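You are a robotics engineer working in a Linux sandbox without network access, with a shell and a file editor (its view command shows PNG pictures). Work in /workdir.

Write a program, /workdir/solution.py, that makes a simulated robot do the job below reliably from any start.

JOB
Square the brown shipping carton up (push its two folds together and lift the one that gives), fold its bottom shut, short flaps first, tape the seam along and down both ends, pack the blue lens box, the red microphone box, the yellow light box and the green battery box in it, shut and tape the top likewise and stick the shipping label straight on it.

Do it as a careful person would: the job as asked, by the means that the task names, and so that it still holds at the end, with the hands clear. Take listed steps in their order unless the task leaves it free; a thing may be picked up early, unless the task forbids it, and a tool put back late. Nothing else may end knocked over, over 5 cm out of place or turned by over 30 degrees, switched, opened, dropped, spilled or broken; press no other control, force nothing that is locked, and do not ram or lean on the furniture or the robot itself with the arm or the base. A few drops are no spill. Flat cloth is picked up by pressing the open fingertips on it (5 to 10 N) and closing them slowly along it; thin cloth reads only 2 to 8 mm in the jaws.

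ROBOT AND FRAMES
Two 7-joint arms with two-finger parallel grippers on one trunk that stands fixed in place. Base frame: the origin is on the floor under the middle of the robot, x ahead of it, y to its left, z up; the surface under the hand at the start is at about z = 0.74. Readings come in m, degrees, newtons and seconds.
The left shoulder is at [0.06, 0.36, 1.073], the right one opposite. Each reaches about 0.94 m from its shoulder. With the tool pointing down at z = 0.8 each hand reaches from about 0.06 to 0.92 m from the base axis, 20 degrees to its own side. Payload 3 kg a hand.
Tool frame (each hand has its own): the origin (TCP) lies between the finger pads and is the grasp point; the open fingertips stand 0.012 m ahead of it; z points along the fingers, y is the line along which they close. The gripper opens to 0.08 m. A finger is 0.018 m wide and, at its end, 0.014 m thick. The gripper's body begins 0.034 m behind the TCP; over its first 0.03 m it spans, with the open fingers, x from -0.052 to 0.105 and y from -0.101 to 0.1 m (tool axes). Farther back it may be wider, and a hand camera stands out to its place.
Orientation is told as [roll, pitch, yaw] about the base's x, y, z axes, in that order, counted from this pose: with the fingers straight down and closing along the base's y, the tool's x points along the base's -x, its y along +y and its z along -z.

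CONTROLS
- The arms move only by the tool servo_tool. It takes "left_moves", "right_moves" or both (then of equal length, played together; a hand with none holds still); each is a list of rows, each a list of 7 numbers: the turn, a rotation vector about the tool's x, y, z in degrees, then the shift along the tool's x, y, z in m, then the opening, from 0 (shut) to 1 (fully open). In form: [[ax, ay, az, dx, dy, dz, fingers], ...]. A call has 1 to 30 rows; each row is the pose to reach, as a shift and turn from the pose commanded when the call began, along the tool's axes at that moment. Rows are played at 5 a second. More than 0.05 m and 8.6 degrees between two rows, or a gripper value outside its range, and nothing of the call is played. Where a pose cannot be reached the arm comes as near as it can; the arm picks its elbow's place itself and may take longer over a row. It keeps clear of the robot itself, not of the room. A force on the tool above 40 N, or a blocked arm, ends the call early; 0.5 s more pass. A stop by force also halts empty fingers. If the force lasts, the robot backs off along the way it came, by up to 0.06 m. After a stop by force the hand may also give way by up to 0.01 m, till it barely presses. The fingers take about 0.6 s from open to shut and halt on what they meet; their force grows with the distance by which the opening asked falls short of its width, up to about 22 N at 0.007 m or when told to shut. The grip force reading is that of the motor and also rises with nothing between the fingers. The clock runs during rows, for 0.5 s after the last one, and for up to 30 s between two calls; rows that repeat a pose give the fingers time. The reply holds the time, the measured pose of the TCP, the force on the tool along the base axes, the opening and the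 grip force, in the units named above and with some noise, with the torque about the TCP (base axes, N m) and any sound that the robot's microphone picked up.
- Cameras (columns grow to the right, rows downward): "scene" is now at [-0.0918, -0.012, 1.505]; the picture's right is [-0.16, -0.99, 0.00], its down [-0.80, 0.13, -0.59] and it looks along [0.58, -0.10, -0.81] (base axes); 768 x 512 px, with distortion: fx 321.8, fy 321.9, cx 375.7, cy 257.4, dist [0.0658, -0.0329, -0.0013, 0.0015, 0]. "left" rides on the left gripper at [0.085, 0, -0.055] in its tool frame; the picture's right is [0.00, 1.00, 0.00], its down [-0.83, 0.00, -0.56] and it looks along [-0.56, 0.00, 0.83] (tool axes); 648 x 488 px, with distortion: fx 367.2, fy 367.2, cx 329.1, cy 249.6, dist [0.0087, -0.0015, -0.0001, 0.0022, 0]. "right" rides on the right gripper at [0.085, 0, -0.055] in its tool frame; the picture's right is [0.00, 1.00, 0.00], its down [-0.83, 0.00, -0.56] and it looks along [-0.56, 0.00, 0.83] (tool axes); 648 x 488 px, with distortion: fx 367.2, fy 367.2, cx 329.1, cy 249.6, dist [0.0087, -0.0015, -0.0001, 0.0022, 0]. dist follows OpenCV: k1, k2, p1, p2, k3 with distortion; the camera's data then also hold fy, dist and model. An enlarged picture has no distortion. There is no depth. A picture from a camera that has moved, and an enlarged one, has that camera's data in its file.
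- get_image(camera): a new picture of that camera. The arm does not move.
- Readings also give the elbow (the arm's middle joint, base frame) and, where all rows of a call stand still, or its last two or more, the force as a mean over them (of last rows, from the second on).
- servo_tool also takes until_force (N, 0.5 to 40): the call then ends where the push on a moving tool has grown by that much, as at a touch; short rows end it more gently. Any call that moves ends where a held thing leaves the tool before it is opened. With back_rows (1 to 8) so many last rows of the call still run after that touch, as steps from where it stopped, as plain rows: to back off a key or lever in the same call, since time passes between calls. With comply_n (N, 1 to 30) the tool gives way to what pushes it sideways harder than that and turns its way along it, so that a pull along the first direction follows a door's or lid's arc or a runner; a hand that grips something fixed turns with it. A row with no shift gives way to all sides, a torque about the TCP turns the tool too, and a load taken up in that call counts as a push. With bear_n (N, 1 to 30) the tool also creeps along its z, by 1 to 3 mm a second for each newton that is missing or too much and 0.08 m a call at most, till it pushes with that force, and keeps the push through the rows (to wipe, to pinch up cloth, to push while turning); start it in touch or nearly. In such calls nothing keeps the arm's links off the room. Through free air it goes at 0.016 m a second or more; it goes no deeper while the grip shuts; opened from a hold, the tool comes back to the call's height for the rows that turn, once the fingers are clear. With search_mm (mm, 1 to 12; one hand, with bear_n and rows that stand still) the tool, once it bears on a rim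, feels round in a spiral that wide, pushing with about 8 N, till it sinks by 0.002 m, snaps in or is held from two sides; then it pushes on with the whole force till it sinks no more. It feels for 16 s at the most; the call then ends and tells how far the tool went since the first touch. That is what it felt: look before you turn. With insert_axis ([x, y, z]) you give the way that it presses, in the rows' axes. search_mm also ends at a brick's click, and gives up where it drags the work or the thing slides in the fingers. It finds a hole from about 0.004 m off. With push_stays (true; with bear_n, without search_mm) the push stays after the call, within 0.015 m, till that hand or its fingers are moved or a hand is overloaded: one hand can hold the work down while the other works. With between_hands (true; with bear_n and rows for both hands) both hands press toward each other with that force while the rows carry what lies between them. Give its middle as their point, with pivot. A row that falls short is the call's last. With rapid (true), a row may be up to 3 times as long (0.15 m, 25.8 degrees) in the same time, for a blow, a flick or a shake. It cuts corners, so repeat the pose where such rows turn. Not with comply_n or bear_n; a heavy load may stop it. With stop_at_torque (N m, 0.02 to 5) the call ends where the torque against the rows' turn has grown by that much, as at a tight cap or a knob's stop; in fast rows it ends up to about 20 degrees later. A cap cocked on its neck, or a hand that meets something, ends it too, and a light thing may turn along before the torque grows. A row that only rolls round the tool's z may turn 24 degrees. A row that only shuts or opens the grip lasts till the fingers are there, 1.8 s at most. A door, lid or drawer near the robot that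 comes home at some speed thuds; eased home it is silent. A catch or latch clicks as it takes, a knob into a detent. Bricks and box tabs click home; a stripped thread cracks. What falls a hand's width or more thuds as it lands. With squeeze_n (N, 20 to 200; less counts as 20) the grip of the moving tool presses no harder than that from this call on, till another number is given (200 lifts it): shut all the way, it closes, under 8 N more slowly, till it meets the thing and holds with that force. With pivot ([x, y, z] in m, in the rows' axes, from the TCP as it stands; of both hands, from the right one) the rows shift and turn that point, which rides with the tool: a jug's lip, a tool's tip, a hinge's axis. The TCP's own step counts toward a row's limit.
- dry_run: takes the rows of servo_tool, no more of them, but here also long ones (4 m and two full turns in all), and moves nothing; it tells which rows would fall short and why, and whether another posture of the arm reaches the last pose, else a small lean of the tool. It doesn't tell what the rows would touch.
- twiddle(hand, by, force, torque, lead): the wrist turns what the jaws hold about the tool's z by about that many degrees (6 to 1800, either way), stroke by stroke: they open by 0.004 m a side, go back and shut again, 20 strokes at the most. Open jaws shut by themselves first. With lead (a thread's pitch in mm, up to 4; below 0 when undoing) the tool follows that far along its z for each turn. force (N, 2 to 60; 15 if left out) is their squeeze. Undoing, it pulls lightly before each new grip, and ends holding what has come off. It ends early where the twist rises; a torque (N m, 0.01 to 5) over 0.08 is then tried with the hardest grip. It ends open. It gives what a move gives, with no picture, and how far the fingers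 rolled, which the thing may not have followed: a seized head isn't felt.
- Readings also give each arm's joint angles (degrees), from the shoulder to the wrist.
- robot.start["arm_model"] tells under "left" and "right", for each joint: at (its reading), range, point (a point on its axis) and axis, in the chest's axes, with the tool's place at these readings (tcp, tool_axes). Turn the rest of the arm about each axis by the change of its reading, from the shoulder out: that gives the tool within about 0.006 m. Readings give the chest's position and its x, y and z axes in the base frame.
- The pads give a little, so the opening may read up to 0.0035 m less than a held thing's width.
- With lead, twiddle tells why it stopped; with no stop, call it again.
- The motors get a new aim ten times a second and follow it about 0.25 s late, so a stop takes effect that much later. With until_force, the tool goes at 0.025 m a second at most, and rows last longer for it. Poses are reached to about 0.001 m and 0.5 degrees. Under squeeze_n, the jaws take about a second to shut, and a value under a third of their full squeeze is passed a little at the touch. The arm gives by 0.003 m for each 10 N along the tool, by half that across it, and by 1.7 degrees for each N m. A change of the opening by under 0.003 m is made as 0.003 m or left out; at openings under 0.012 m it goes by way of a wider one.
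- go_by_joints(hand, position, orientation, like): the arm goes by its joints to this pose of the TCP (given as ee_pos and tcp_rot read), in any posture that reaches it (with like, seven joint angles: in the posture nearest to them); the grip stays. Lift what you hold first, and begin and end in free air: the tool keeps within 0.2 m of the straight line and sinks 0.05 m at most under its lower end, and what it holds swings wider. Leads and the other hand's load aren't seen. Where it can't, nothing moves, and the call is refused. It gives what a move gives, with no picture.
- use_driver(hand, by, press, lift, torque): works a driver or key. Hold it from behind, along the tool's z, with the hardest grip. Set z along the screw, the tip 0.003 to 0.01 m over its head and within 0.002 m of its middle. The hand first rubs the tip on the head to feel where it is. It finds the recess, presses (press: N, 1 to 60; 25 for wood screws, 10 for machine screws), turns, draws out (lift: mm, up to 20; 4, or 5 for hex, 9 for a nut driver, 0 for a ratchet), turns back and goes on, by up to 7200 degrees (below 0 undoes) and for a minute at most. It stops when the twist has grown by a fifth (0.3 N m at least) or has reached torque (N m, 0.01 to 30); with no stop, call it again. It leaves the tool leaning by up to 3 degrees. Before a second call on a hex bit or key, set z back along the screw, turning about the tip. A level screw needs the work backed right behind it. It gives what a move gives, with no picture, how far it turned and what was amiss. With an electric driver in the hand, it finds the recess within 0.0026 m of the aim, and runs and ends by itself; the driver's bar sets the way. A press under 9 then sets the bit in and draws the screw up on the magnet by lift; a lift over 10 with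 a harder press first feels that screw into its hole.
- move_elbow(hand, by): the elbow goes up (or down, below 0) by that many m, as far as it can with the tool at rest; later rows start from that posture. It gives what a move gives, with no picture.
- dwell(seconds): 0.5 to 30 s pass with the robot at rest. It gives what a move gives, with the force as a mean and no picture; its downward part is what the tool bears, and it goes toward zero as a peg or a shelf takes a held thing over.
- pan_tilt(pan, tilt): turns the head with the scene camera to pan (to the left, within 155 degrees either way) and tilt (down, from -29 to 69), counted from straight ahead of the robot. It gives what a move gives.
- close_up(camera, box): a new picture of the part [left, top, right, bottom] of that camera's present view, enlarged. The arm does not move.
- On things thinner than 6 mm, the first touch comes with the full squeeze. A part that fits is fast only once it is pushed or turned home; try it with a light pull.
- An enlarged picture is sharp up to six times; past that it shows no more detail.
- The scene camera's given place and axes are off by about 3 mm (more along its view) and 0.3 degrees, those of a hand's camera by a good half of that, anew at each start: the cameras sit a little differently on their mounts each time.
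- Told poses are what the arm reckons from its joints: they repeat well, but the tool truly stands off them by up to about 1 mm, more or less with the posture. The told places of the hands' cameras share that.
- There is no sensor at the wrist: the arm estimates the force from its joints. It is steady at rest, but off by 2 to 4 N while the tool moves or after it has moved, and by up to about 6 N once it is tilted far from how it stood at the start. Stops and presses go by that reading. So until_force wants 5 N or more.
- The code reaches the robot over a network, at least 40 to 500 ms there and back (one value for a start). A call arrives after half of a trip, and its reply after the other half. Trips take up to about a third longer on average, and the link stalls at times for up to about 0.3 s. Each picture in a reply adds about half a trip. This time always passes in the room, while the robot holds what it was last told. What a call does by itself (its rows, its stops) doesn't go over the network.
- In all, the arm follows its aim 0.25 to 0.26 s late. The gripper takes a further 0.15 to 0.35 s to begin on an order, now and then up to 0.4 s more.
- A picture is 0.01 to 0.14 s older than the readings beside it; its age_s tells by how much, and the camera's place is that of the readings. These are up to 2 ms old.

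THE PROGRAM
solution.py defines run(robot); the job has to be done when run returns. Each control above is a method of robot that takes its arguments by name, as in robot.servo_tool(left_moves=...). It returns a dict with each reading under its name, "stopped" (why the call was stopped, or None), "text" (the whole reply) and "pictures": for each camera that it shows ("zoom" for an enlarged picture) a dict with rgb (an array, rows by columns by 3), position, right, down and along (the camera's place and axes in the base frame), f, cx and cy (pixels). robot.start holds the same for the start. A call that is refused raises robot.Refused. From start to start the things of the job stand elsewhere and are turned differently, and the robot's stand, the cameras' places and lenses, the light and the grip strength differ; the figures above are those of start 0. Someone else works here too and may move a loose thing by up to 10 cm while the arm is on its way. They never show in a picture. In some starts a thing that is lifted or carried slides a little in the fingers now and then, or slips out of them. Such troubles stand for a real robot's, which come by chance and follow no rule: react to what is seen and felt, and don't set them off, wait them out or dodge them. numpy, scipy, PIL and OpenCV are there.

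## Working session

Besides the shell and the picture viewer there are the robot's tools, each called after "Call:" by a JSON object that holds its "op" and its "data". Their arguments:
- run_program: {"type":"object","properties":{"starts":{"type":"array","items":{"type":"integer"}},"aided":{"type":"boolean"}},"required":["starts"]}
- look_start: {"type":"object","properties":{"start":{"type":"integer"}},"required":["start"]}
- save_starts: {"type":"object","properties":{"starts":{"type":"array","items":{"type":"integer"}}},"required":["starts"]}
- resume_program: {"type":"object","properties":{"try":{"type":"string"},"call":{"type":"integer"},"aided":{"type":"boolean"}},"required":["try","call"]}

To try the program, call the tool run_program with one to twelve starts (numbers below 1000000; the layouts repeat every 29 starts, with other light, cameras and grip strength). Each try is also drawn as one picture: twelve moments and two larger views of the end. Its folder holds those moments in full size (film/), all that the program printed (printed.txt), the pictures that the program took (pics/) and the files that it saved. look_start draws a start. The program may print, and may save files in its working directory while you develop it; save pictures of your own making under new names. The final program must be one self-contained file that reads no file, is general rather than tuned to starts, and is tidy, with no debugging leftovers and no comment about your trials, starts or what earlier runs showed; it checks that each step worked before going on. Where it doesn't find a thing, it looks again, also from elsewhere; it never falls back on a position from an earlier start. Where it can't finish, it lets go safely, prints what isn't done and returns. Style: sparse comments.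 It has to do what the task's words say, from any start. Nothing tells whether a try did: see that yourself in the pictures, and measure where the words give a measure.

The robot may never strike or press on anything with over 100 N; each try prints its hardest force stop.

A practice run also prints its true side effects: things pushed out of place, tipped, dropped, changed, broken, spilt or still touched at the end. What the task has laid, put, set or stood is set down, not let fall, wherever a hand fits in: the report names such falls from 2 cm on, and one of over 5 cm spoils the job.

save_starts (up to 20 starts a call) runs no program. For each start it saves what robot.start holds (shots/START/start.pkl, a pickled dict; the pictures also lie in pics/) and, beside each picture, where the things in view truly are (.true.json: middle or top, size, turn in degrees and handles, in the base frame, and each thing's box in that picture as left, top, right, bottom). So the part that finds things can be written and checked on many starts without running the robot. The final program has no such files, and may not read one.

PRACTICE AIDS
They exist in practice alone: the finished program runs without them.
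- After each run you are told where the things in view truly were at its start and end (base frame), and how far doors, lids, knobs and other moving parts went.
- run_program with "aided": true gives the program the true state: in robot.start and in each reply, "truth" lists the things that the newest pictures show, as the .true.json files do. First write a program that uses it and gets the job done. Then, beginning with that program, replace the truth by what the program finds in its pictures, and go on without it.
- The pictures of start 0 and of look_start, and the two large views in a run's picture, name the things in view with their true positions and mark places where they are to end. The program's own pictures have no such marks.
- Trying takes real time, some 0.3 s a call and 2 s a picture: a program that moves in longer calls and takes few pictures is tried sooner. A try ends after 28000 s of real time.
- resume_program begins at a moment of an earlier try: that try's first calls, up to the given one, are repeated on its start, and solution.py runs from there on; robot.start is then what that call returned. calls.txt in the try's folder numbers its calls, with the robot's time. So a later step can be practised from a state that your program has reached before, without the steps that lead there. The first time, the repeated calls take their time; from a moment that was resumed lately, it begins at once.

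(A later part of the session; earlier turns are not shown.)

View /tmp/s.png

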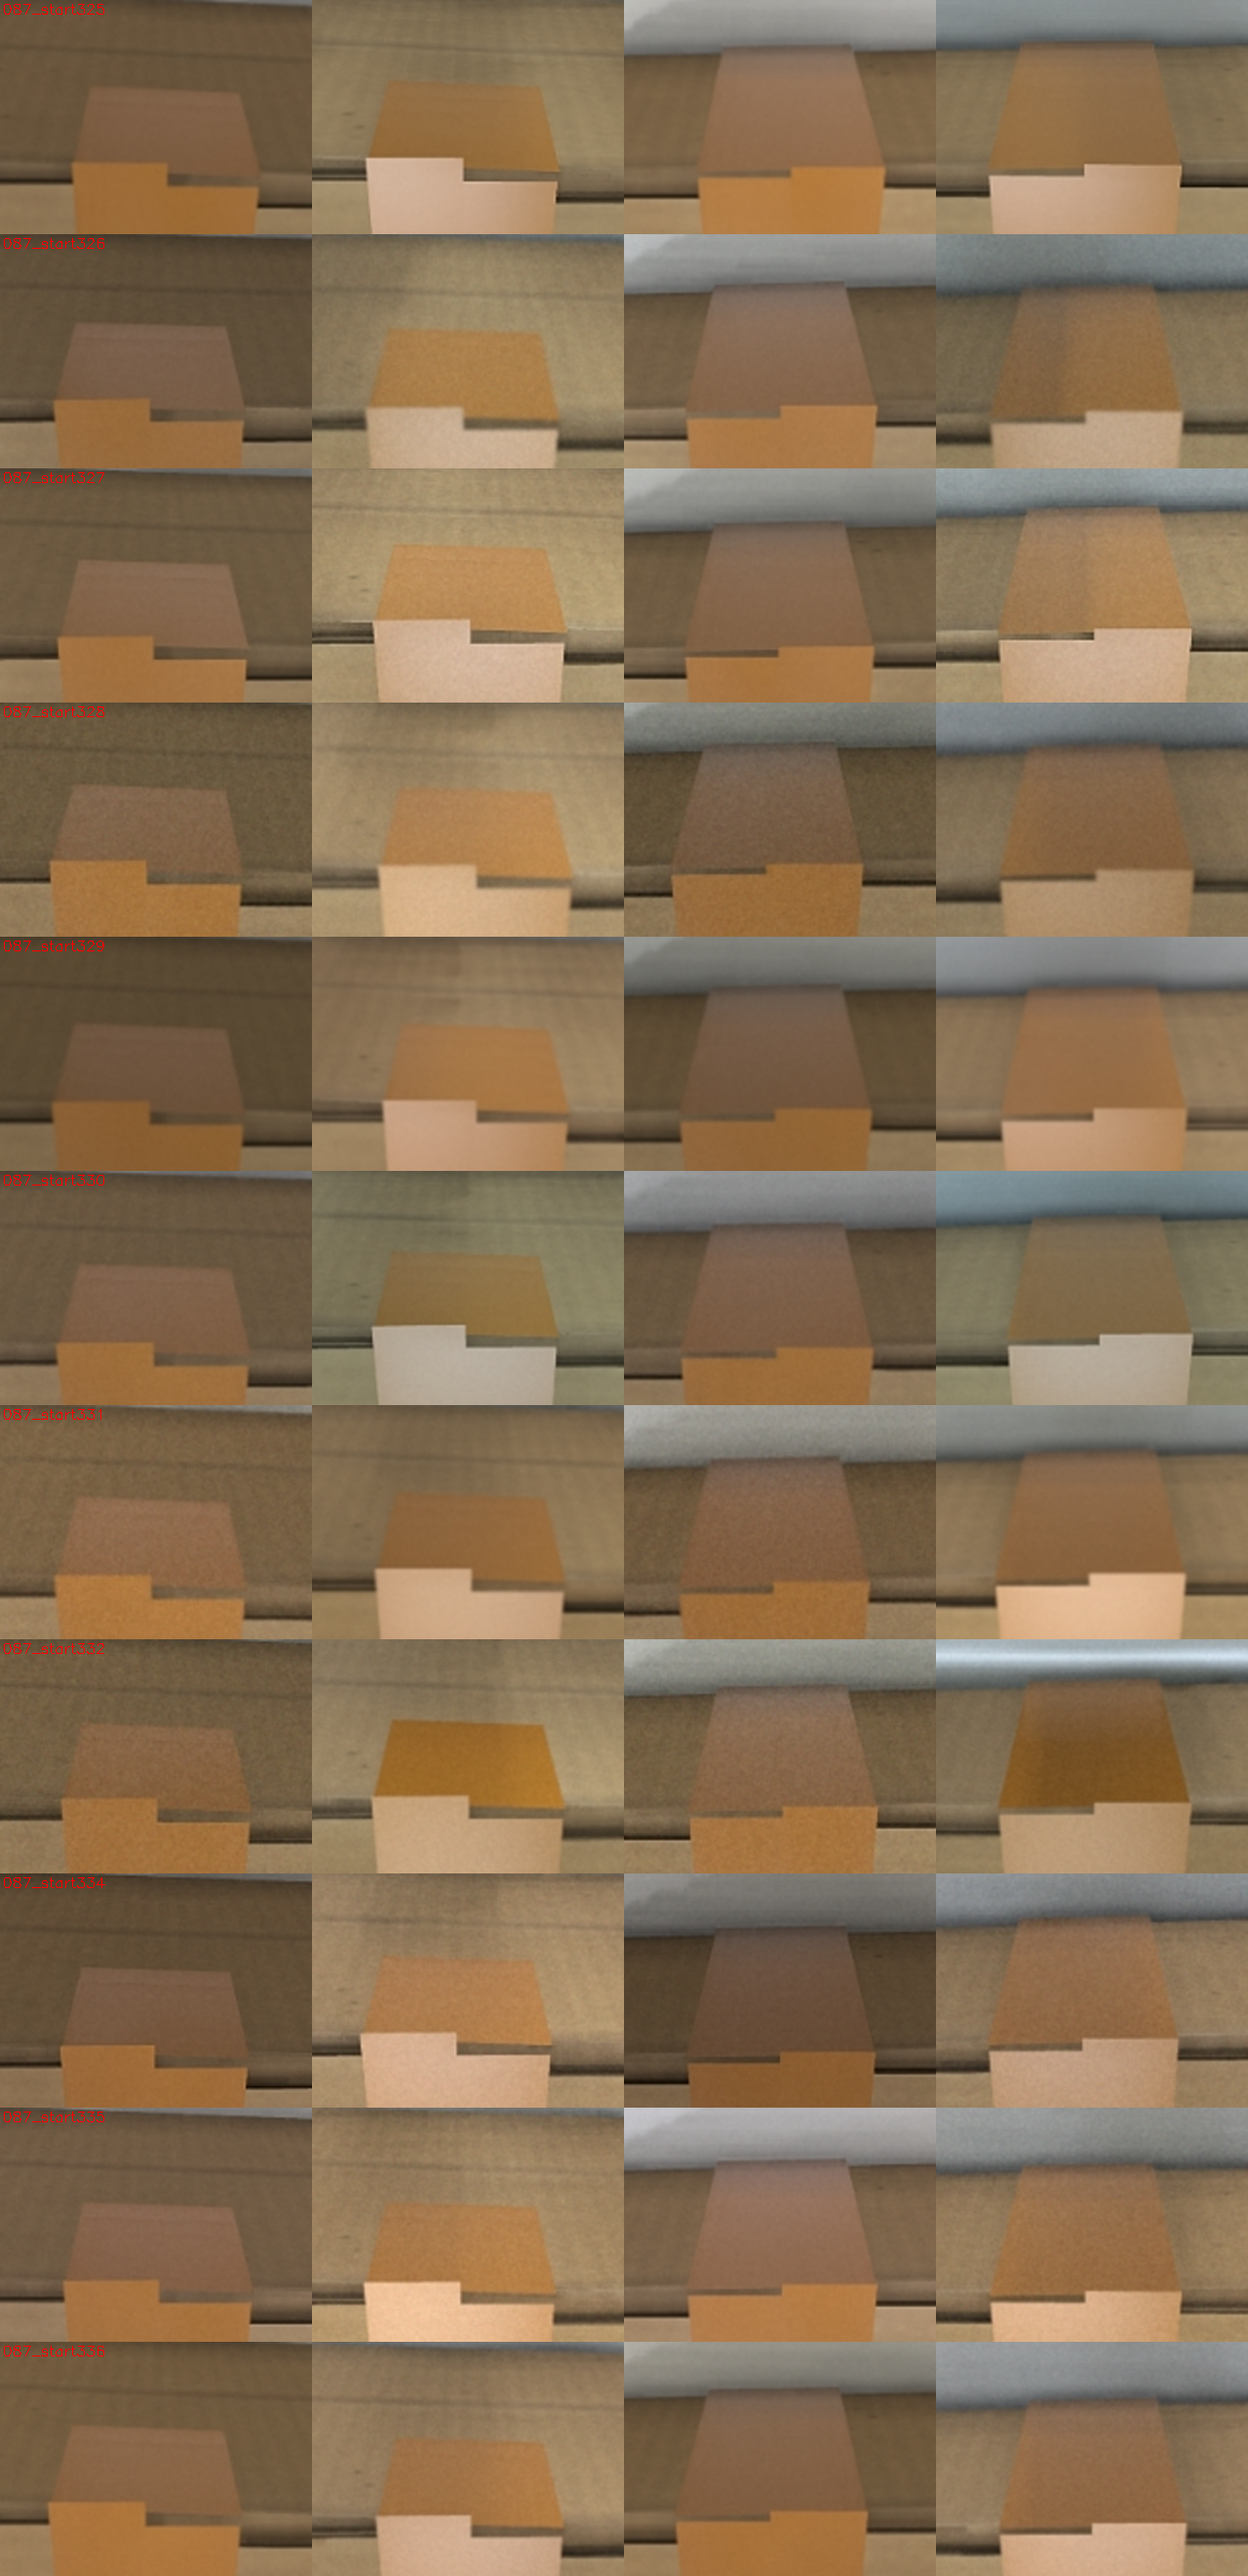

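View /tmp/t.png

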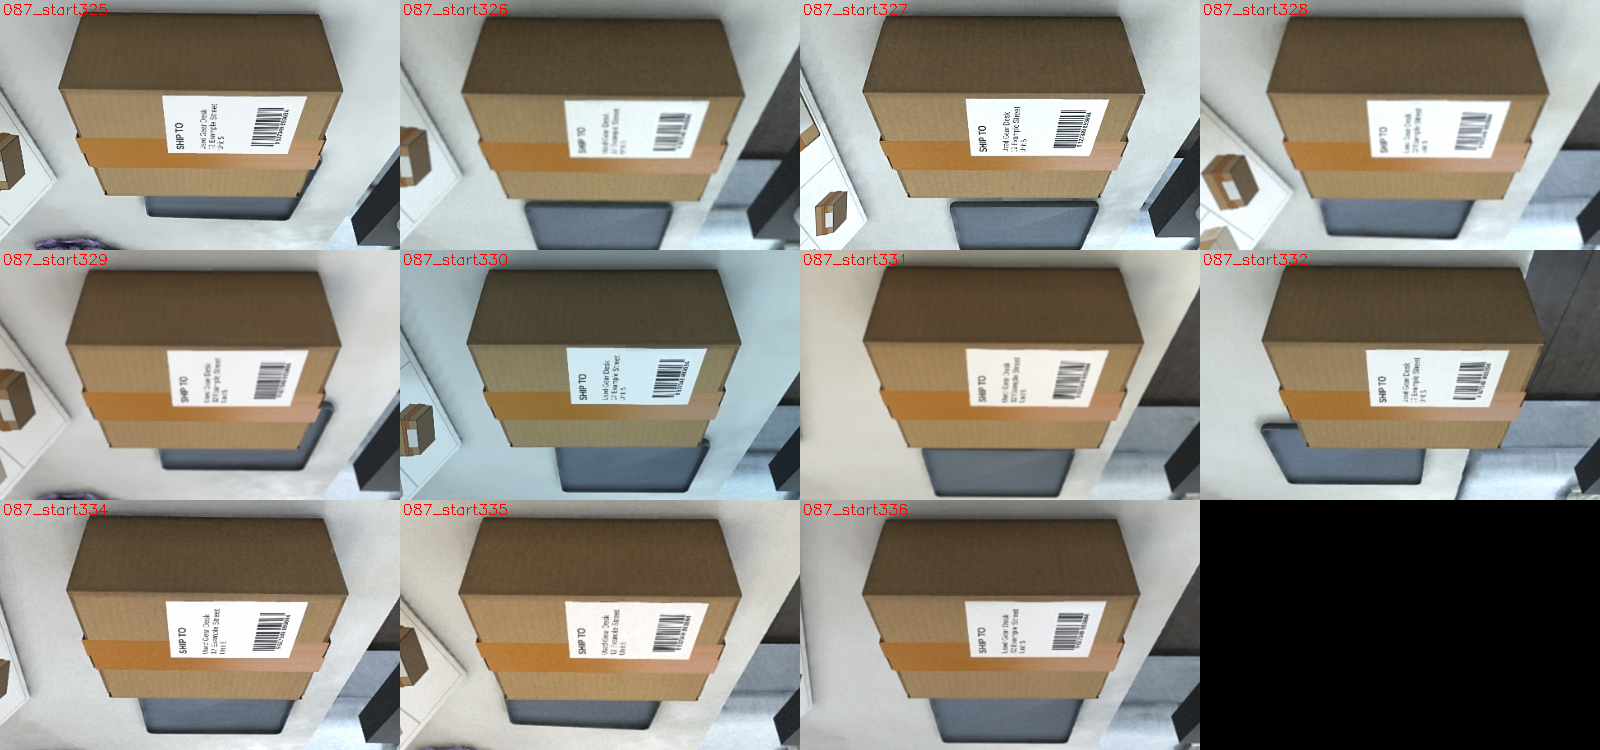

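Call:
{"op": "run_program", "data": {"starts": [362,337,338,339,340,341,342,343,344,345,346,347]}}

```text
start 362: the program ran to its end; ended at 632 s after 325 calls; force stops 0; side effects: none; picture: runs/099_start362/film.png
truly, at the start (base frame, m): brown shipping carton middle [0.447, 0.134, 0.742], turned -88.0 degrees; blue lens box middle [0.508, 0.437, 0.766], turned -86.0 degrees; brown shipping carton inside top [0.402, 0.132, 0.823], turned -88.0 degrees; red microphone box middle [0.482, 0.349, 0.76], turned -2.0 degrees; yellow light box middle [0.375, 0.439, 0.759], turned 3.0 degrees; green battery box middle [0.358, 0.349, 0.758], turned -5.0 degrees; shipping label middle [0.5, -0.347, 0.825], turned -90.0 degrees; brown shipping carton back wall middle [0.454, -0.026, 0.751], turned to 178.0 degrees (shut 90.0, open 0.0); brown shipping carton back top flap middle [0.545, -0.022, 0.751], turned to 0.0 degrees (shut 90.0, open 0.0); brown shipping carton back bottom flap middle [0.362, -0.03, 0.751], turned to 0.0 degrees (shut 90.0, open 0.0); red tape gun middle [0.44, -0.223, 0.779], turned 0.0 degrees; shallow goods tray middle [0.43, 0.395, 0.747], turned -90.0 degrees; brown shipping carton front top flap middle [0.538, 0.138, 0.742], turned to 0.0 degrees (shut 90.0, open 0.0); brown shipping carton left wall middle [0.446, 0.164, 0.748], turned to 2.0 degrees (shut 90.0, open 0.0); brown shipping carton left top flap middle [0.533, 0.168, 0.748], turned to 0.0 degrees (shut 90.0, open 0.0); brown shipping carton front bottom flap middle [0.356, 0.13, 0.742], turned to 0.0 degrees (shut 90.0, open 0.0)
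truly, at the end (base frame, m): brown shipping carton middle [0.489, 0.141, 0.792], turned -1.0 degrees; blue lens box middle [0.417, 0.073, 0.769], turned 175.0 degrees; brown shipping carton inside top [0.487, 0.06, 0.748], turned -1.0 degrees; red microphone box middle [0.494, 0.058, 0.759], turned -90.0 degrees; yellow light box middle [0.492, 0.091, 0.79], turned -90.0 degrees; green battery box middle [0.49, 0.022, 0.789], turned 0.0 degrees; shipping label middle [0.462, 0.02, 0.845], turned -91.0 degrees; brown shipping carton back top flap middle [0.489, 0.018, 0.843], turned to 90.1 degrees (shut 90.0, open 0.0); brown shipping carton front top flap middle [0.488, 0.101, 0.843], turned to 90.2 degrees (shut 90.0, open 0.0); brown shipping carton back wall middle [0.488, -0.022, 0.792], turned to 91.2 degrees (shut 90.0, open 0.0); red tape gun middle [0.444, -0.222, 0.779], turned 0.0 degrees; brown shipping carton right top flap middle [0.56, 0.057, 0.839], turned to 89.9 degrees (shut 90.0, open 0.0); brown shipping carton left top flap middle [0.417, 0.062, 0.839], turned to 89.9 degrees (shut 90.0, open 0.0); brown shipping carton right wall middle [0.6, 0.057, 0.792], turned to 88.8 degrees (shut 90.0, open 0.0); brown shipping carton back bottom flap middle [0.489, 0.018, 0.742], turned to 90.0 degrees (shut 90.0, open 0.0); brown shipping carton left wall middle [0.377, 0.062, 0.792], turned to 88.8 degrees (shut 90.0, open 0.0)
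truly, parts that move: brown shipping carton back wall turns from 90 (shut) to 0 (open) degrees: 178 at the start, 45 to 178 on the way, 91.2 at the end; brown shipping carton back top flap turns from 90 (shut) to 0 (open) degrees: 0 at the start, -83 to 90.3 on the way, 90.1 at the end; brown shipping carton back bottom flap turns from 90 (shut) to 0 (open) degrees: 0 at the start, 0 to 90.4 on the way, 90 at the end; brown shipping carton front top flap turns from 90 (shut) to 0 (open) degrees: 0 at the start, -83.4 to 90.3 on the way, 90.2 at the end; brown shipping carton left wall turns from 90 (shut) to 0 (open) degrees: 2 at the start, 2 to 135 on the way, 88.8 at the end; brown shipping carton left top flap turns from 90 (shut) to 0 (open) degrees: 0 at the start, 0 to 111.1 on the way, 89.9 at the end; brown shipping carton front bottom flap turns from 90 (shut) to 0 (open) degrees: 0 at the start, 0 to 90.4 on the way, 90 at the end; brown shipping carton right top flap turns from 90 (shut) to 0 (open) degrees: -0 at the start, -0 to 110.3 on the way, 89.9 at the end
The carton is packed, taped and labelled.

start 337: the program ran to its end; ended at 1190 s after 652 calls; force stops 0; side effects: none; picture: runs/099_start337/film.png
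truly, at the start (base frame, m): brown shipping carton middle [0.448, 0.054, 0.742], turned -86.0 degrees; blue lens box middle [0.524, 0.366, 0.766], turned -87.0 degrees; brown shipping carton inside top [0.404, 0.051, 0.823], turned -86.0 degrees; red microphone box middle [0.497, 0.278, 0.76], turned -3.0 degrees; yellow light box middle [0.391, 0.37, 0.759], turned 2.0 degrees; green battery box middle [0.373, 0.28, 0.758], turned -6.0 degrees; shipping label middle [0.504, -0.418, 0.825], turned -91.0 degrees; brown shipping carton back top flap middle [0.551, -0.099, 0.751], turned to 0.0 degrees (shut 90.0, open 0.0); carton leaflet middle [0.781, 0.048, 0.873], turned -108.0 degrees; shallow goods tray middle [0.446, 0.325, 0.747], turned -91.0 degrees; brown shipping carton back wall middle [0.46, -0.106, 0.751], turned to 178.0 degrees (shut 90.0, open 0.0); red tape gun middle [0.445, -0.293, 0.779], turned -1.0 degrees; brown shipping carton front top flap middle [0.539, 0.06, 0.742], turned to 0.0 degrees (shut 90.0, open 0.0); brown shipping carton left top flap middle [0.533, 0.09, 0.748], turned to 0.0 degrees (shut 90.0, open 0.0); label feeder middle [0.53, -0.418, 0.787], turned -91.0 degrees; brown shipping carton back bottom flap middle [0.369, -0.112, 0.751], turned to 0.0 degrees (shut 90.0, open 0.0)
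truly, at the end (base frame, m): brown shipping carton middle [0.421, 0.173, 0.792], turned 0.0 degrees; shipping label middle [0.395, 0.05, 0.845], turned -90.0 degrees; label feeder middle [0.531, -0.418, 0.787], turned -91.0 degrees; packing tool board middle [0.445, -0.355, 0.745], turned -91.0 degrees; red tape gun middle [0.448, -0.293, 0.779], turned -1.0 degrees
truly, parts that move: brown shipping carton back top flap turns from 90 (shut) to 0 (open) degrees: 0 at the start, -83.8 to 90.3 on the way, 90.1 at the end; brown shipping carton back wall turns from 90 (shut) to 0 (open) degrees: 178 at the start, 45 to 178 on the way, 91.3 at the end; brown shipping carton front top flap turns from 90 (shut) to 0 (open) degrees: 0 at the start, -84.1 to 90.3 on the way, 90.2 at the end; brown shipping carton left top flap turns from 90 (shut) to 0 (open) degrees: 0 at the start, 0 to 113.4 on the way, 89.9 at the end; brown shipping carton back bottom flap turns from 90 (shut) to 0 (open) degrees: 0 at the start, 0 to 90.3 on the way, 90 at the end; brown shipping carton right top flap turns from 90 (shut) to 0 (open) degrees: -0 at the start, -0 to 111 on the way, 89.9 at the end; brown shipping carton right bottom flap turns from 90 (shut) to 0 (open) degrees: -0 at the start, -0 to 172 on the way, 89.9 at the end; brown shipping carton left wall turns from 90 (shut) to 0 (open) degrees: 2 at the start, 2 to 135 on the way, 88.7 at the end
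Stopped: the label was not found. Not done: laying the label on, pressing the label down.

start 338: the program ran to its end; ended at 685 s after 319 calls; force stops 0; side effects: none; picture: runs/099_start338/film.png
truly, at the start (base frame, m): brown shipping carton middle [0.465, 0.145, 0.742], turned -90.0 degrees; blue lens box middle [0.558, 0.437, 0.766], turned -86.0 degrees; brown shipping carton inside top [0.42, 0.145, 0.823], turned -90.0 degrees; red microphone box middle [0.532, 0.349, 0.76], turned -2.0 degrees; yellow light box middle [0.425, 0.439, 0.759], turned 3.0 degrees; green battery box middle [0.408, 0.349, 0.758], turned -5.0 degrees; shipping label middle [0.55, -0.347, 0.825], turned -90.0 degrees; brown shipping carton back top flap middle [0.556, -0.015, 0.751], turned to 0.0 degrees (shut 90.0, open 0.0); brown shipping carton back wall middle [0.465, -0.015, 0.751], turned to 178.0 degrees (shut 90.0, open 0.0); shallow goods tray middle [0.48, 0.395, 0.747], turned -90.0 degrees; carton leaflet middle [0.79, 0.05, 0.873], turned -90.0 degrees; brown shipping carton front top flap middle [0.556, 0.145, 0.742], turned to 0.0 degrees (shut 90.0, open 0.0); brown shipping carton back bottom flap middle [0.374, -0.015, 0.751], turned to 0.0 degrees (shut 90.0, open 0.0); brown shipping carton left top flap middle [0.552, 0.175, 0.748], turned to 0.0 degrees (shut 90.0, open 0.0); red tape gun middle [0.49, -0.223, 0.779], turned 0.0 degrees; brown shipping carton left wall middle [0.465, 0.175, 0.748], turned to 2.0 degrees (shut 90.0, open 0.0)
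truly, at the end (base frame, m): brown shipping carton middle [0.468, 0.15, 0.792], turned 0.0 degrees; blue lens box middle [0.397, 0.082, 0.769], turned 178.0 degrees; brown shipping carton inside top [0.467, 0.068, 0.748], turned 0.0 degrees; red microphone box middle [0.475, 0.067, 0.759], turned -90.0 degrees; yellow light box middle [0.473, 0.098, 0.79], turned -90.0 degrees; green battery box middle [0.471, 0.028, 0.789], turned 0.0 degrees; shipping label middle [0.442, 0.029, 0.845], turned -90.0 degrees; brown shipping carton back top flap middle [0.47, 0.027, 0.843], turned to 90.1 degrees (shut 90.0, open 0.0); brown shipping carton front top flap middle [0.467, 0.109, 0.843], turned to 90.2 degrees (shut 90.0, open 0.0); brown shipping carton back wall middle [0.47, -0.014, 0.792], turned to 91.1 degrees (shut 90.0, open 0.0); red tape gun middle [0.493, -0.221, 0.779], turned 0.0 degrees; brown shipping carton right top flap middle [0.54, 0.067, 0.839], turned to 89.9 degrees (shut 90.0, open 0.0); brown shipping carton left top flap middle [0.397, 0.069, 0.839], turned to 89.9 degrees (shut 90.0, open 0.0); shallow goods tray middle [0.48, 0.395, 0.747], turned -90.0 degrees; brown shipping carton right wall middle [0.58, 0.067, 0.792], turned to 88.9 degrees (shut 90.0, open 0.0); brown shipping carton left wall middle [0.357, 0.069, 0.792], turned to 88.9 degrees (shut 90.0, open 0.0)
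truly, parts that move: brown shipping carton back top flap turns from 90 (shut) to 0 (open) degrees: 0 at the start, -83.5 to 90.3 on the way, 90.1 at the end; brown shipping carton back wall turns from 90 (shut) to 0 (open) degrees: 178 at the start, 45 to 178 on the way, 91.1 at the end; brown shipping carton front top flap turns from 90 (shut) to 0 (open) degrees: 0 at the start, -83.6 to 90.3 on the way, 90.2 at the end; brown shipping carton back bottom flap turns from 90 (shut) to 0 (open) degrees: 0 at the start, 0 to 90.4 on the way, 90 at the end; brown shipping carton left top flap turns from 90 (shut) to 0 (open) degrees: 0 at the start, 0 to 112.5 on the way, 89.9 at the end; brown shipping carton left wall turns from 90 (shut) to 0 (open) degrees: 2 at the start, 2 to 135 on the way, 88.9 at the end; brown shipping carton right top flap turns from 90 (shut) to 0 (open) degrees: -0 at the start, -0 to 112.6 on the way, 89.9 at the end; brown shipping carton right wall turns from 90 (shut) to 0 (open) degrees: 2 at the start, 2 to 135 on the way, 88.9 at the end
The carton is packed, taped and labelled.

start 339: the program ran to its end; ended at 657 s after 323 calls; force stops 0; side effects: none; picture: runs/099_start339/film.png
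truly, at the start (base frame, m): brown shipping carton middle [0.49, -0.016, 0.742], turned -76.0 degrees; blue lens box middle [0.568, 0.277, 0.766], turned -88.0 degrees; brown shipping carton inside top [0.447, -0.027, 0.823], turned -76.0 degrees; red microphone box middle [0.538, 0.19, 0.76], turned -4.0 degrees; yellow light box middle [0.435, 0.284, 0.759], turned 1.0 degrees; green battery box middle [0.414, 0.195, 0.758], turned -7.0 degrees; shipping label middle [0.53, -0.506, 0.825], turned -92.0 degrees; shallow goods tray middle [0.488, 0.238, 0.747], turned -92.0 degrees; brown shipping carton back wall middle [0.528, -0.171, 0.751], turned to 178.0 degrees (shut 90.0, open 0.0); brown shipping carton back top flap middle [0.617, -0.15, 0.751], turned to 0.0 degrees (shut 90.0, open 0.0); red tape gun middle [0.474, -0.38, 0.779], turned -2.0 degrees; brown shipping carton back bottom flap middle [0.44, -0.193, 0.751], turned to 0.0 degrees (shut 90.0, open 0.0); brown shipping carton left top flap middle [0.568, 0.034, 0.748], turned to 0.0 degrees (shut 90.0, open 0.0); brown shipping carton front top flap middle [0.579, 0.006, 0.742], turned to 0.0 degrees (shut 90.0, open 0.0); lilac t-shirt middle [0.818, 0.558, 0.784], its own corners (two of the hem, then the upper outer ends) [[0.912, 0.566, 0.743], [0.807, 0.539, 0.742], [0.899, 0.687, 0.752], [0.887, 0.498, 0.741]], the middle of its top edge [0.708, 0.59, 0.744], 12% lying open; packing tool board middle [0.473, -0.442, 0.745], turned -92.0 degrees
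truly, at the end (base frame, m): brown shipping carton middle [0.531, 0.095, 0.792], turned 0.0 degrees; blue lens box middle [0.46, 0.025, 0.769], turned 177.0 degrees; brown shipping carton inside top [0.531, 0.013, 0.748], turned 0.0 degrees; red microphone box middle [0.538, 0.012, 0.759], turned -89.0 degrees; yellow light box middle [0.535, 0.043, 0.79], turned -89.0 degrees; green battery box middle [0.534, -0.026, 0.789], turned 0.0 degrees; shipping label middle [0.507, -0.028, 0.845], turned -90.0 degrees; brown shipping carton front top flap middle [0.531, 0.054, 0.843], turned to 90.0 degrees (shut 90.0, open 0.0); brown shipping carton back top flap middle [0.534, -0.028, 0.843], turned to 90.0 degrees (shut 90.0, open 0.0); brown shipping carton back wall middle [0.534, -0.069, 0.792], turned to 91.3 degrees (shut 90.0, open 0.0); brown shipping carton right top flap middle [0.604, 0.012, 0.839], turned to 89.7 degrees (shut 90.0, open 0.0); brown shipping carton left top flap middle [0.461, 0.014, 0.839], turned to 89.7 degrees (shut 90.0, open 0.0); shallow goods tray middle [0.488, 0.238, 0.747], turned -92.0 degrees; brown shipping carton right wall middle [0.644, 0.012, 0.792], turned to 88.7 degrees (shut 90.0, open 0.0); brown shipping carton front bottom flap middle [0.531, 0.054, 0.742], turned to 90.0 degrees (shut 90.0, open 0.0); red tape gun middle [0.48, -0.381, 0.779], turned -2.0 degrees
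truly, parts that move: brown shipping carton back wall turns from 90 (shut) to 0 (open) degrees: 178 at the start, 45 to 178 on the way, 91.3 at the end; brown shipping carton back top flap turns from 90 (shut) to 0 (open) degrees: 0 at the start, -83.5 to 90.2 on the way, 90 at the end; brown shipping carton back bottom flap turns from 90 (shut) to 0 (open) degrees: 0 at the start, 0 to 90.4 on the way, 90 at the end; brown shipping carton left top flap turns from 90 (shut) to 0 (open) degrees: 0 at the start, 0 to 111.3 on the way, 89.7 at the end; brown shipping carton front top flap turns from 90 (shut) to 0 (open) degrees: 0 at the start, -83.1 to 90.1 on the way, 90 at the end; brown shipping carton left wall turns from 90 (shut) to 0 (open) degrees: 2 at the start, 2 to 135 on the way, 88.7 at the end; brown shipping carton right bottom flap turns from 90 (shut) to 0 (open) degrees: -0 at the start, -0 to 172 on the way, 89.7 at the end; brown shipping carton right wall turns from 90 (shut) to 0 (open) degrees: 2 at the start, 2 to 135 on the way, 88.7 at the end
The carton is packed, taped and labelled.

start 340: the program ran to its end; ended at 679 s after 339 calls; force stops 0; side effects: none; picture: runs/099_start340/film.png
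truly, at the start (base frame, m): brown shipping carton middle [0.606, 0.091, 0.742], turned -99.0 degrees; blue lens box middle [0.71, 0.377, 0.766], turned -87.0 degrees; brown shipping carton inside top [0.562, 0.098, 0.823], turned -99.0 degrees; red microphone box middle [0.683, 0.289, 0.76], turned -3.0 degrees; yellow light box middle [0.577, 0.38, 0.759], turned 2.0 degrees; green battery box middle [0.559, 0.29, 0.758], turned -6.0 degrees; shipping label middle [0.695, -0.407, 0.825], turned -91.0 degrees; brown shipping carton back wall middle [0.581, -0.067, 0.751], turned to 178.0 degrees (shut 90.0, open 0.0); red tape gun middle [0.636, -0.282, 0.779], turned -1.0 degrees; brown shipping carton back bottom flap middle [0.491, -0.052, 0.751], turned to 0.0 degrees (shut 90.0, open 0.0); brown shipping carton back top flap middle [0.671, -0.081, 0.751], turned to 0.0 degrees (shut 90.0, open 0.0); shallow goods tray middle [0.632, 0.336, 0.747], turned -91.0 degrees; packing tool board middle [0.636, -0.344, 0.745], turned -91.0 degrees; brown shipping carton left bottom flap middle [0.525, 0.135, 0.748], turned to 0.0 degrees (shut 90.0, open 0.0); label feeder middle [0.721, -0.407, 0.787], turned -91.0 degrees; brown shipping carton left wall middle [0.611, 0.121, 0.748], turned to 2.0 degrees (shut 90.0, open 0.0)
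truly, at the end (base frame, m): brown shipping carton middle [0.549, 0.121, 0.792], turned 0.0 degrees; blue lens box middle [0.478, 0.052, 0.769], turned -4.0 degrees; brown shipping carton inside top [0.549, 0.039, 0.748], turned 0.0 degrees; red microphone box middle [0.554, 0.036, 0.759], turned -89.0 degrees; yellow light box middle [0.553, 0.068, 0.79], turned -90.0 degrees; green battery box middle [0.551, 0.001, 0.789], turned 0.0 degrees; shipping label middle [0.52, 0.0, 0.845], turned -91.0 degrees; brown shipping carton back top flap middle [0.552, -0.002, 0.843], turned to 90.1 degrees (shut 90.0, open 0.0); brown shipping carton front top flap middle [0.549, 0.08, 0.843], turned to 90.1 degrees (shut 90.0, open 0.0); brown shipping carton back wall middle [0.551, -0.043, 0.792], turned to 91.2 degrees (shut 90.0, open 0.0); brown shipping carton right top flap middle [0.622, 0.038, 0.839], turned to 89.8 degrees (shut 90.0, open 0.0); brown shipping carton left top flap middle [0.479, 0.041, 0.839], turned to 89.8 degrees (shut 90.0, open 0.0); red tape gun middle [0.642, -0.284, 0.779], turned 0.0 degrees; shallow goods tray middle [0.632, 0.336, 0.747], turned -91.0 degrees; brown shipping carton right wall middle [0.662, 0.038, 0.792], turned to 88.8 degrees (shut 90.0, open 0.0); brown shipping carton back bottom flap middle [0.552, -0.002, 0.742], turned to 90.0 degrees (shut 90.0, open 0.0)
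truly, parts that move: brown shipping carton back wall turns from 90 (shut) to 0 (open) degrees: 178 at the start, 45 to 178 on the way, 91.2 at the end; brown shipping carton back bottom flap turns from 90 (shut) to 0 (open) degrees: 0 at the start, -0.8 to 90.4 on the way, 90 at the end; brown shipping carton back top flap turns from 90 (shut) to 0 (open) degrees: 0 at the start, -83.9 to 90.3 on the way, 90.1 at the end; brown shipping carton left bottom flap turns from 90 (shut) to 0 (open) degrees: 0 at the start, 0 to 172 on the way, 89.7 at the end; brown shipping carton left wall turns from 90 (shut) to 0 (open) degrees: 2 at the start, 2 to 135 on the way, 88.8 at the end; brown shipping carton right top flap turns from 90 (shut) to 0 (open) degrees: -0 at the start, -0 to 110.9 on the way, 89.8 at the end; brown shipping carton right wall turns from 90 (shut) to 0 (open) degrees: 2 at the start, 2 to 135 on the way, 88.8 at the end; brown shipping carton left top flap turns from 90 (shut) to 0 (open) degrees: 0 at the start, 0 to 111.6 on the way, 89.8 at the end
The carton is packed, taped and labelled.

start 341: the program ran to its end; ended at 634 s after 324 calls; force stops 0; side effects: none; picture: runs/099_start341/film.png
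truly, at the start (base frame, m): brown shipping carton middle [0.5, 0.129, 0.742], turned -86.0 degrees; blue lens box middle [0.594, 0.415, 0.766], turned -89.0 degrees; brown shipping carton inside top [0.456, 0.126, 0.823], turned -86.0 degrees; red microphone box middle [0.562, 0.329, 0.76], turned -5.0 degrees; yellow light box middle [0.461, 0.425, 0.759], turned 0.0 degrees; green battery box middle [0.439, 0.336, 0.758], turned -8.0 degrees; shipping label middle [0.538, -0.367, 0.825], turned -93.0 degrees; shallow goods tray middle [0.513, 0.378, 0.747], turned -93.0 degrees; brown shipping carton back wall middle [0.512, -0.031, 0.751], turned to 178.0 degrees (shut 90.0, open 0.0); brown shipping carton back bottom flap middle [0.421, -0.037, 0.751], turned to 0.0 degrees (shut 90.0, open 0.0); brown shipping carton back top flap middle [0.603, -0.024, 0.751], turned to 0.0 degrees (shut 90.0, open 0.0); red tape gun middle [0.486, -0.239, 0.779], turned -3.0 degrees; brown shipping carton front bottom flap middle [0.409, 0.122, 0.742], turned to 0.0 degrees (shut 90.0, open 0.0); brown shipping carton left wall middle [0.498, 0.159, 0.748], turned to 2.0 degrees (shut 90.0, open 0.0); brown shipping carton left bottom flap middle [0.411, 0.153, 0.748], turned to 0.0 degrees (shut 90.0, open 0.0); brown shipping carton left top flap middle [0.585, 0.165, 0.748], turned to 0.0 degrees (shut 90.0, open 0.0)
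truly, at the end (base frame, m): brown shipping carton middle [0.548, 0.121, 0.792], turned 0.0 degrees; blue lens box middle [0.477, 0.051, 0.769], turned 178.0 degrees; brown shipping carton inside top [0.547, 0.039, 0.748], turned 0.0 degrees; red microphone box middle [0.555, 0.037, 0.759], turned -90.0 degrees; yellow light box middle [0.552, 0.069, 0.79], turned -90.0 degrees; green battery box middle [0.551, 0.0, 0.789], turned 0.0 degrees; shipping label middle [0.522, 0.001, 0.845], turned -90.0 degrees; brown shipping carton back top flap middle [0.551, -0.002, 0.843], turned to 90.0 degrees (shut 90.0, open 0.0); brown shipping carton front top flap middle [0.548, 0.08, 0.843], turned to 90.1 degrees (shut 90.0, open 0.0); brown shipping carton back wall middle [0.551, -0.043, 0.792], turned to 91.3 degrees (shut 90.0, open 0.0); red tape gun middle [0.49, -0.24, 0.779], turned -4.0 degrees; brown shipping carton right top flap middle [0.62, 0.038, 0.839], turned to 89.8 degrees (shut 90.0, open 0.0); brown shipping carton left top flap middle [0.478, 0.04, 0.839], turned to 89.8 degrees (shut 90.0, open 0.0); brown shipping carton right wall middle [0.661, 0.039, 0.792], turned to 88.7 degrees (shut 90.0, open 0.0); brown shipping carton back bottom flap middle [0.551, -0.002, 0.742], turned to 90.0 degrees (shut 90.0, open 0.0); brown shipping carton left wall middle [0.437, 0.039, 0.792], turned to 88.7 degrees (shut 90.0, open 0.0)
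truly, parts that move: brown shipping carton back wall turns from 90 (shut) to 0 (open) degrees: 178 at the start, 45 to 178 on the way, 91.3 at the end; brown shipping carton back bottom flap turns from 90 (shut) to 0 (open) degrees: 0 at the start, 0 to 90.4 on the way, 90 at the end; brown shipping carton back top flap turns from 90 (shut) to 0 (open) degrees: 0 at the start, -84 to 90.2 on the way, 90 at the end; brown shipping carton front bottom flap turns from 90 (shut) to 0 (open) degrees: 0 at the start, 0 to 90.3 on the way, 90 at the end; brown shipping carton left wall turns from 90 (shut) to 0 (open) degrees: 2 at the start, 2 to 135 on the way, 88.7 at the end; brown shipping carton left bottom flap turns from 90 (shut) to 0 (open) degrees: 0 at the start, 0 to 172 on the way, 89.7 at the end; brown shipping carton left top flap turns from 90 (shut) to 0 (open) degrees: 0 at the start, 0 to 109.7 on the way, 89.8 at the end; brown shipping carton front top flap turns from 90 (shut) to 0 (open) degrees: 0 at the start, -83.1 to 90.2 on the way, 90.1 at the end
The carton is packed, taped and labelled.

start 342: the program ran to its end; ended at 792 s after 338 calls; force stops 0; side effects: none; picture: runs/099_start342/film.png
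truly, at the start (base frame, m): brown shipping carton middle [0.536, -0.023, 0.742], turned -98.0 degrees; blue lens box middle [0.608, 0.287, 0.766], turned -86.0 degrees; brown shipping carton inside top [0.492, -0.017, 0.823], turned -98.0 degrees; red microphone box middle [0.582, 0.199, 0.76], turned -2.0 degrees; yellow light box middle [0.475, 0.289, 0.759], turned 3.0 degrees; green battery box middle [0.458, 0.199, 0.758], turned -5.0 degrees; shipping label middle [0.6, -0.497, 0.825], turned -90.0 degrees; brown shipping carton back top flap middle [0.605, -0.194, 0.751], turned to 0.0 degrees (shut 90.0, open 0.0); shallow goods tray middle [0.53, 0.245, 0.747], turned -90.0 degrees; carton leaflet middle [0.856, -0.134, 0.873], turned -94.0 degrees; red tape gun middle [0.54, -0.372, 0.779], turned 0.0 degrees; brown shipping carton back wall middle [0.515, -0.181, 0.751], turned to 178.0 degrees (shut 90.0, open 0.0); brown shipping carton front top flap middle [0.627, -0.035, 0.742], turned to 0.0 degrees (shut 90.0, open 0.0); brown shipping carton left top flap middle [0.627, -0.005, 0.748], turned to 0.0 degrees (shut 90.0, open 0.0); brown shipping carton back bottom flap middle [0.424, -0.169, 0.751], turned to 0.0 degrees (shut 90.0, open 0.0); label feeder middle [0.626, -0.497, 0.787], turned -90.0 degrees
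truly, at the end (base frame, m): brown shipping carton middle [0.53, 0.105, 0.792], turned 0.0 degrees; blue lens box middle [0.461, 0.038, 0.769], turned 178.0 degrees; brown shipping carton inside top [0.53, 0.023, 0.748], turned 0.0 degrees; red microphone box middle [0.539, 0.022, 0.759], turned -90.0 degrees; yellow light box middle [0.538, 0.054, 0.79], turned -90.0 degrees; green battery box middle [0.535, -0.015, 0.789], turned 0.0 degrees; shipping label middle [0.505, -0.017, 0.845], turned -90.0 degrees; brown shipping carton back top flap middle [0.533, -0.018, 0.843], turned to 90.1 degrees (shut 90.0, open 0.0); brown shipping carton front top flap middle [0.53, 0.065, 0.843], turned to 90.2 degrees (shut 90.0, open 0.0); brown shipping carton back wall middle [0.533, -0.058, 0.792], turned to 91.1 degrees (shut 90.0, open 0.0); brown shipping carton right top flap middle [0.603, 0.023, 0.839], turned to 89.9 degrees (shut 90.0, open 0.0); brown shipping carton left top flap middle [0.46, 0.024, 0.839], turned to 89.9 degrees (shut 90.0, open 0.0); shallow goods tray middle [0.53, 0.245, 0.747], turned -90.0 degrees; brown shipping carton right wall middle [0.643, 0.023, 0.792], turned to 88.9 degrees (shut 90.0, open 0.0); brown shipping carton back bottom flap middle [0.533, -0.018, 0.742], turned to 90.0 degrees (shut 90.0, open 0.0); brown shipping carton left wall middle [0.419, 0.023, 0.792], turned to 88.9 degrees (shut 90.0, open 0.0)
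truly, parts that move: brown shipping carton back top flap turns from 90 (shut) to 0 (open) degrees: 0 at the start, -83.3 to 90.3 on the way, 90.1 at the end; brown shipping carton back wall turns from 90 (shut) to 0 (open) degrees: 178 at the start, 45 to 178 on the way, 91.1 at the end; brown shipping carton front top flap turns from 90 (shut) to 0 (open) degrees: 0 at the start, -82.4 to 90.3 on the way, 90.2 at the end; brown shipping carton left top flap turns from 90 (shut) to 0 (open) degrees: 0 at the start, 0 to 108.4 on the way, 89.9 at the end; brown shipping carton back bottom flap turns from 90 (shut) to 0 (open) degrees: 0 at the start, 0 to 90.5 on the way, 90 at the end; brown shipping carton right wall turns from 90 (shut) to 0 (open) degrees: 2 at the start, 2 to 135 on the way, 88.9 at the end; brown shipping carton left wall turns from 90 (shut) to 0 (open) degrees: 2 at the start, 2 to 135 on the way, 88.9 at the end; brown shipping carton right bottom flap turns from 90 (shut) to 0 (open) degrees: -0 at the start, -0 to 172 on the way, 95.3 at the end
The carton is packed, taped and labelled.

start 343: the program ran to its end; ended at 685 s after 325 calls; force stops 0; side effects: none; picture: runs/099_start343/film.png
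truly, at the start (base frame, m): brown shipping carton middle [0.589, 0.121, 0.742], turned -89.0 degrees; blue lens box middle [0.665, 0.431, 0.766], turned -87.0 degrees; brown shipping carton inside top [0.544, 0.12, 0.823], turned -89.0 degrees; red microphone box middle [0.637, 0.343, 0.76], turned -3.0 degrees; yellow light box middle [0.532, 0.435, 0.759], turned 2.0 degrees; green battery box middle [0.513, 0.345, 0.758], turned -6.0 degrees; shipping label middle [0.642, -0.353, 0.825], turned -91.0 degrees; brown shipping carton back wall middle [0.592, -0.039, 0.751], turned to 178.0 degrees (shut 90.0, open 0.0); brown shipping carton back top flap middle [0.683, -0.037, 0.751], turned to 0.0 degrees (shut 90.0, open 0.0); brown shipping carton back bottom flap middle [0.5, -0.04, 0.751], turned to 0.0 degrees (shut 90.0, open 0.0); red tape gun middle [0.584, -0.228, 0.779], turned -1.0 degrees; shallow goods tray middle [0.586, 0.39, 0.747], turned -91.0 degrees; brown shipping carton left wall middle [0.588, 0.151, 0.748], turned to 2.0 degrees (shut 90.0, open 0.0); brown shipping carton front top flap middle [0.68, 0.123, 0.742], turned to 0.0 degrees (shut 90.0, open 0.0); brown shipping carton front bottom flap middle [0.498, 0.119, 0.742], turned to 0.0 degrees (shut 90.0, open 0.0); brown shipping carton left top flap middle [0.676, 0.153, 0.748], turned to 0.0 degrees (shut 90.0, open 0.0)
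truly, at the end (base frame, m): brown shipping carton middle [0.548, 0.122, 0.792], turned 0.0 degrees; blue lens box middle [0.481, 0.051, 0.769], turned 178.0 degrees; brown shipping carton inside top [0.548, 0.04, 0.748], turned 0.0 degrees; red microphone box middle [0.554, 0.036, 0.759], turned -90.0 degrees; yellow light box middle [0.553, 0.068, 0.79], turned -90.0 degrees; green battery box middle [0.551, -0.001, 0.789], turned 0.0 degrees; shipping label middle [0.525, 0.0, 0.845], turned -90.0 degrees; brown shipping carton back top flap middle [0.551, -0.001, 0.843], turned to 90.1 degrees (shut 90.0, open 0.0); brown shipping carton front top flap middle [0.548, 0.081, 0.843], turned to 90.2 degrees (shut 90.0, open 0.0); brown shipping carton back wall middle [0.551, -0.042, 0.792], turned to 91.2 degrees (shut 90.0, open 0.0); red tape gun middle [0.588, -0.228, 0.779], turned -1.0 degrees; brown shipping carton right top flap middle [0.62, 0.039, 0.839], turned to 89.9 degrees (shut 90.0, open 0.0); brown shipping carton left top flap middle [0.478, 0.041, 0.839], turned to 89.9 degrees (shut 90.0, open 0.0); packing tool board middle [0.584, -0.29, 0.745], turned -91.0 degrees; brown shipping carton right wall middle [0.661, 0.039, 0.792], turned to 88.8 degrees (shut 90.0, open 0.0); brown shipping carton back bottom flap middle [0.551, -0.001, 0.742], turned to 90.0 degrees (shut 90.0, open 0.0)
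truly, parts that move: brown shipping carton back wall turns from 90 (shut) to 0 (open) degrees: 178 at the start, 45 to 178 on the way, 91.2 at the end; brown shipping carton back top flap turns from 90 (shut) to 0 (open) degrees: 0 at the start, -83.4 to 90.3 on the way, 90.1 at the end; brown shipping carton back bottom flap turns from 90 (shut) to 0 (open) degrees: 0 at the start, 0 to 90.4 on the way, 90 at the end; brown shipping carton left wall turns from 90 (shut) to 0 (open) degrees: 2 at the start, 2 to 135 on the way, 88.8 at the end; brown shipping carton front top flap turns from 90 (shut) to 0 (open) degrees: 0 at the start, -83.3 to 90.3 on the way, 90.2 at the end; brown shipping carton front bottom flap turns from 90 (shut) to 0 (open) degrees: 0 at the start, 0 to 90.4 on the way, 90 at the end; brown shipping carton left top flap turns from 90 (shut) to 0 (open) degrees: 0 at the start, 0 to 111.6 on the way, 89.9 at the end; brown shipping carton right wall turns from 90 (shut) to 0 (open) degrees: 2 at the start, 2 to 135 on the way, 88.8 at the end
The carton is packed, taped and labelled.

start 344: the program ran to its end; ended at 628 s after 324 calls; force stops 0; side effects: none; picture: runs/099_start344/film.png
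truly, at the start (base frame, m): brown shipping carton middle [0.557, 0.113, 0.742], turned -92.0 degrees; blue lens box middle [0.708, 0.387, 0.766], turned -86.0 degrees; brown shipping carton inside top [0.512, 0.115, 0.823], turned -92.0 degrees; red microphone box middle [0.682, 0.299, 0.76], turned -2.0 degrees; yellow light box middle [0.575, 0.389, 0.759], turned 3.0 degrees; green battery box middle [0.558, 0.299, 0.758], turned -5.0 degrees; shipping label middle [0.7, -0.397, 0.825], turned -90.0 degrees; brown shipping carton back bottom flap middle [0.459, -0.043, 0.751], turned to 0.0 degrees (shut 90.0, open 0.0); brown shipping carton back wall middle [0.551, -0.047, 0.751], turned to 178.0 degrees (shut 90.0, open 0.0); brown shipping carton back top flap middle [0.642, -0.051, 0.751], turned to 0.0 degrees (shut 90.0, open 0.0); brown shipping carton front bottom flap middle [0.466, 0.117, 0.742], turned to 0.0 degrees (shut 90.0, open 0.0); brown shipping carton left bottom flap middle [0.471, 0.146, 0.748], turned to 0.0 degrees (shut 90.0, open 0.0); brown shipping carton left wall middle [0.558, 0.143, 0.748], turned to 2.0 degrees (shut 90.0, open 0.0); shallow goods tray middle [0.63, 0.345, 0.747], turned -90.0 degrees; brown shipping carton front top flap middle [0.648, 0.109, 0.742], turned to 0.0 degrees (shut 90.0, open 0.0); red tape gun middle [0.64, -0.273, 0.779], turned 0.0 degrees
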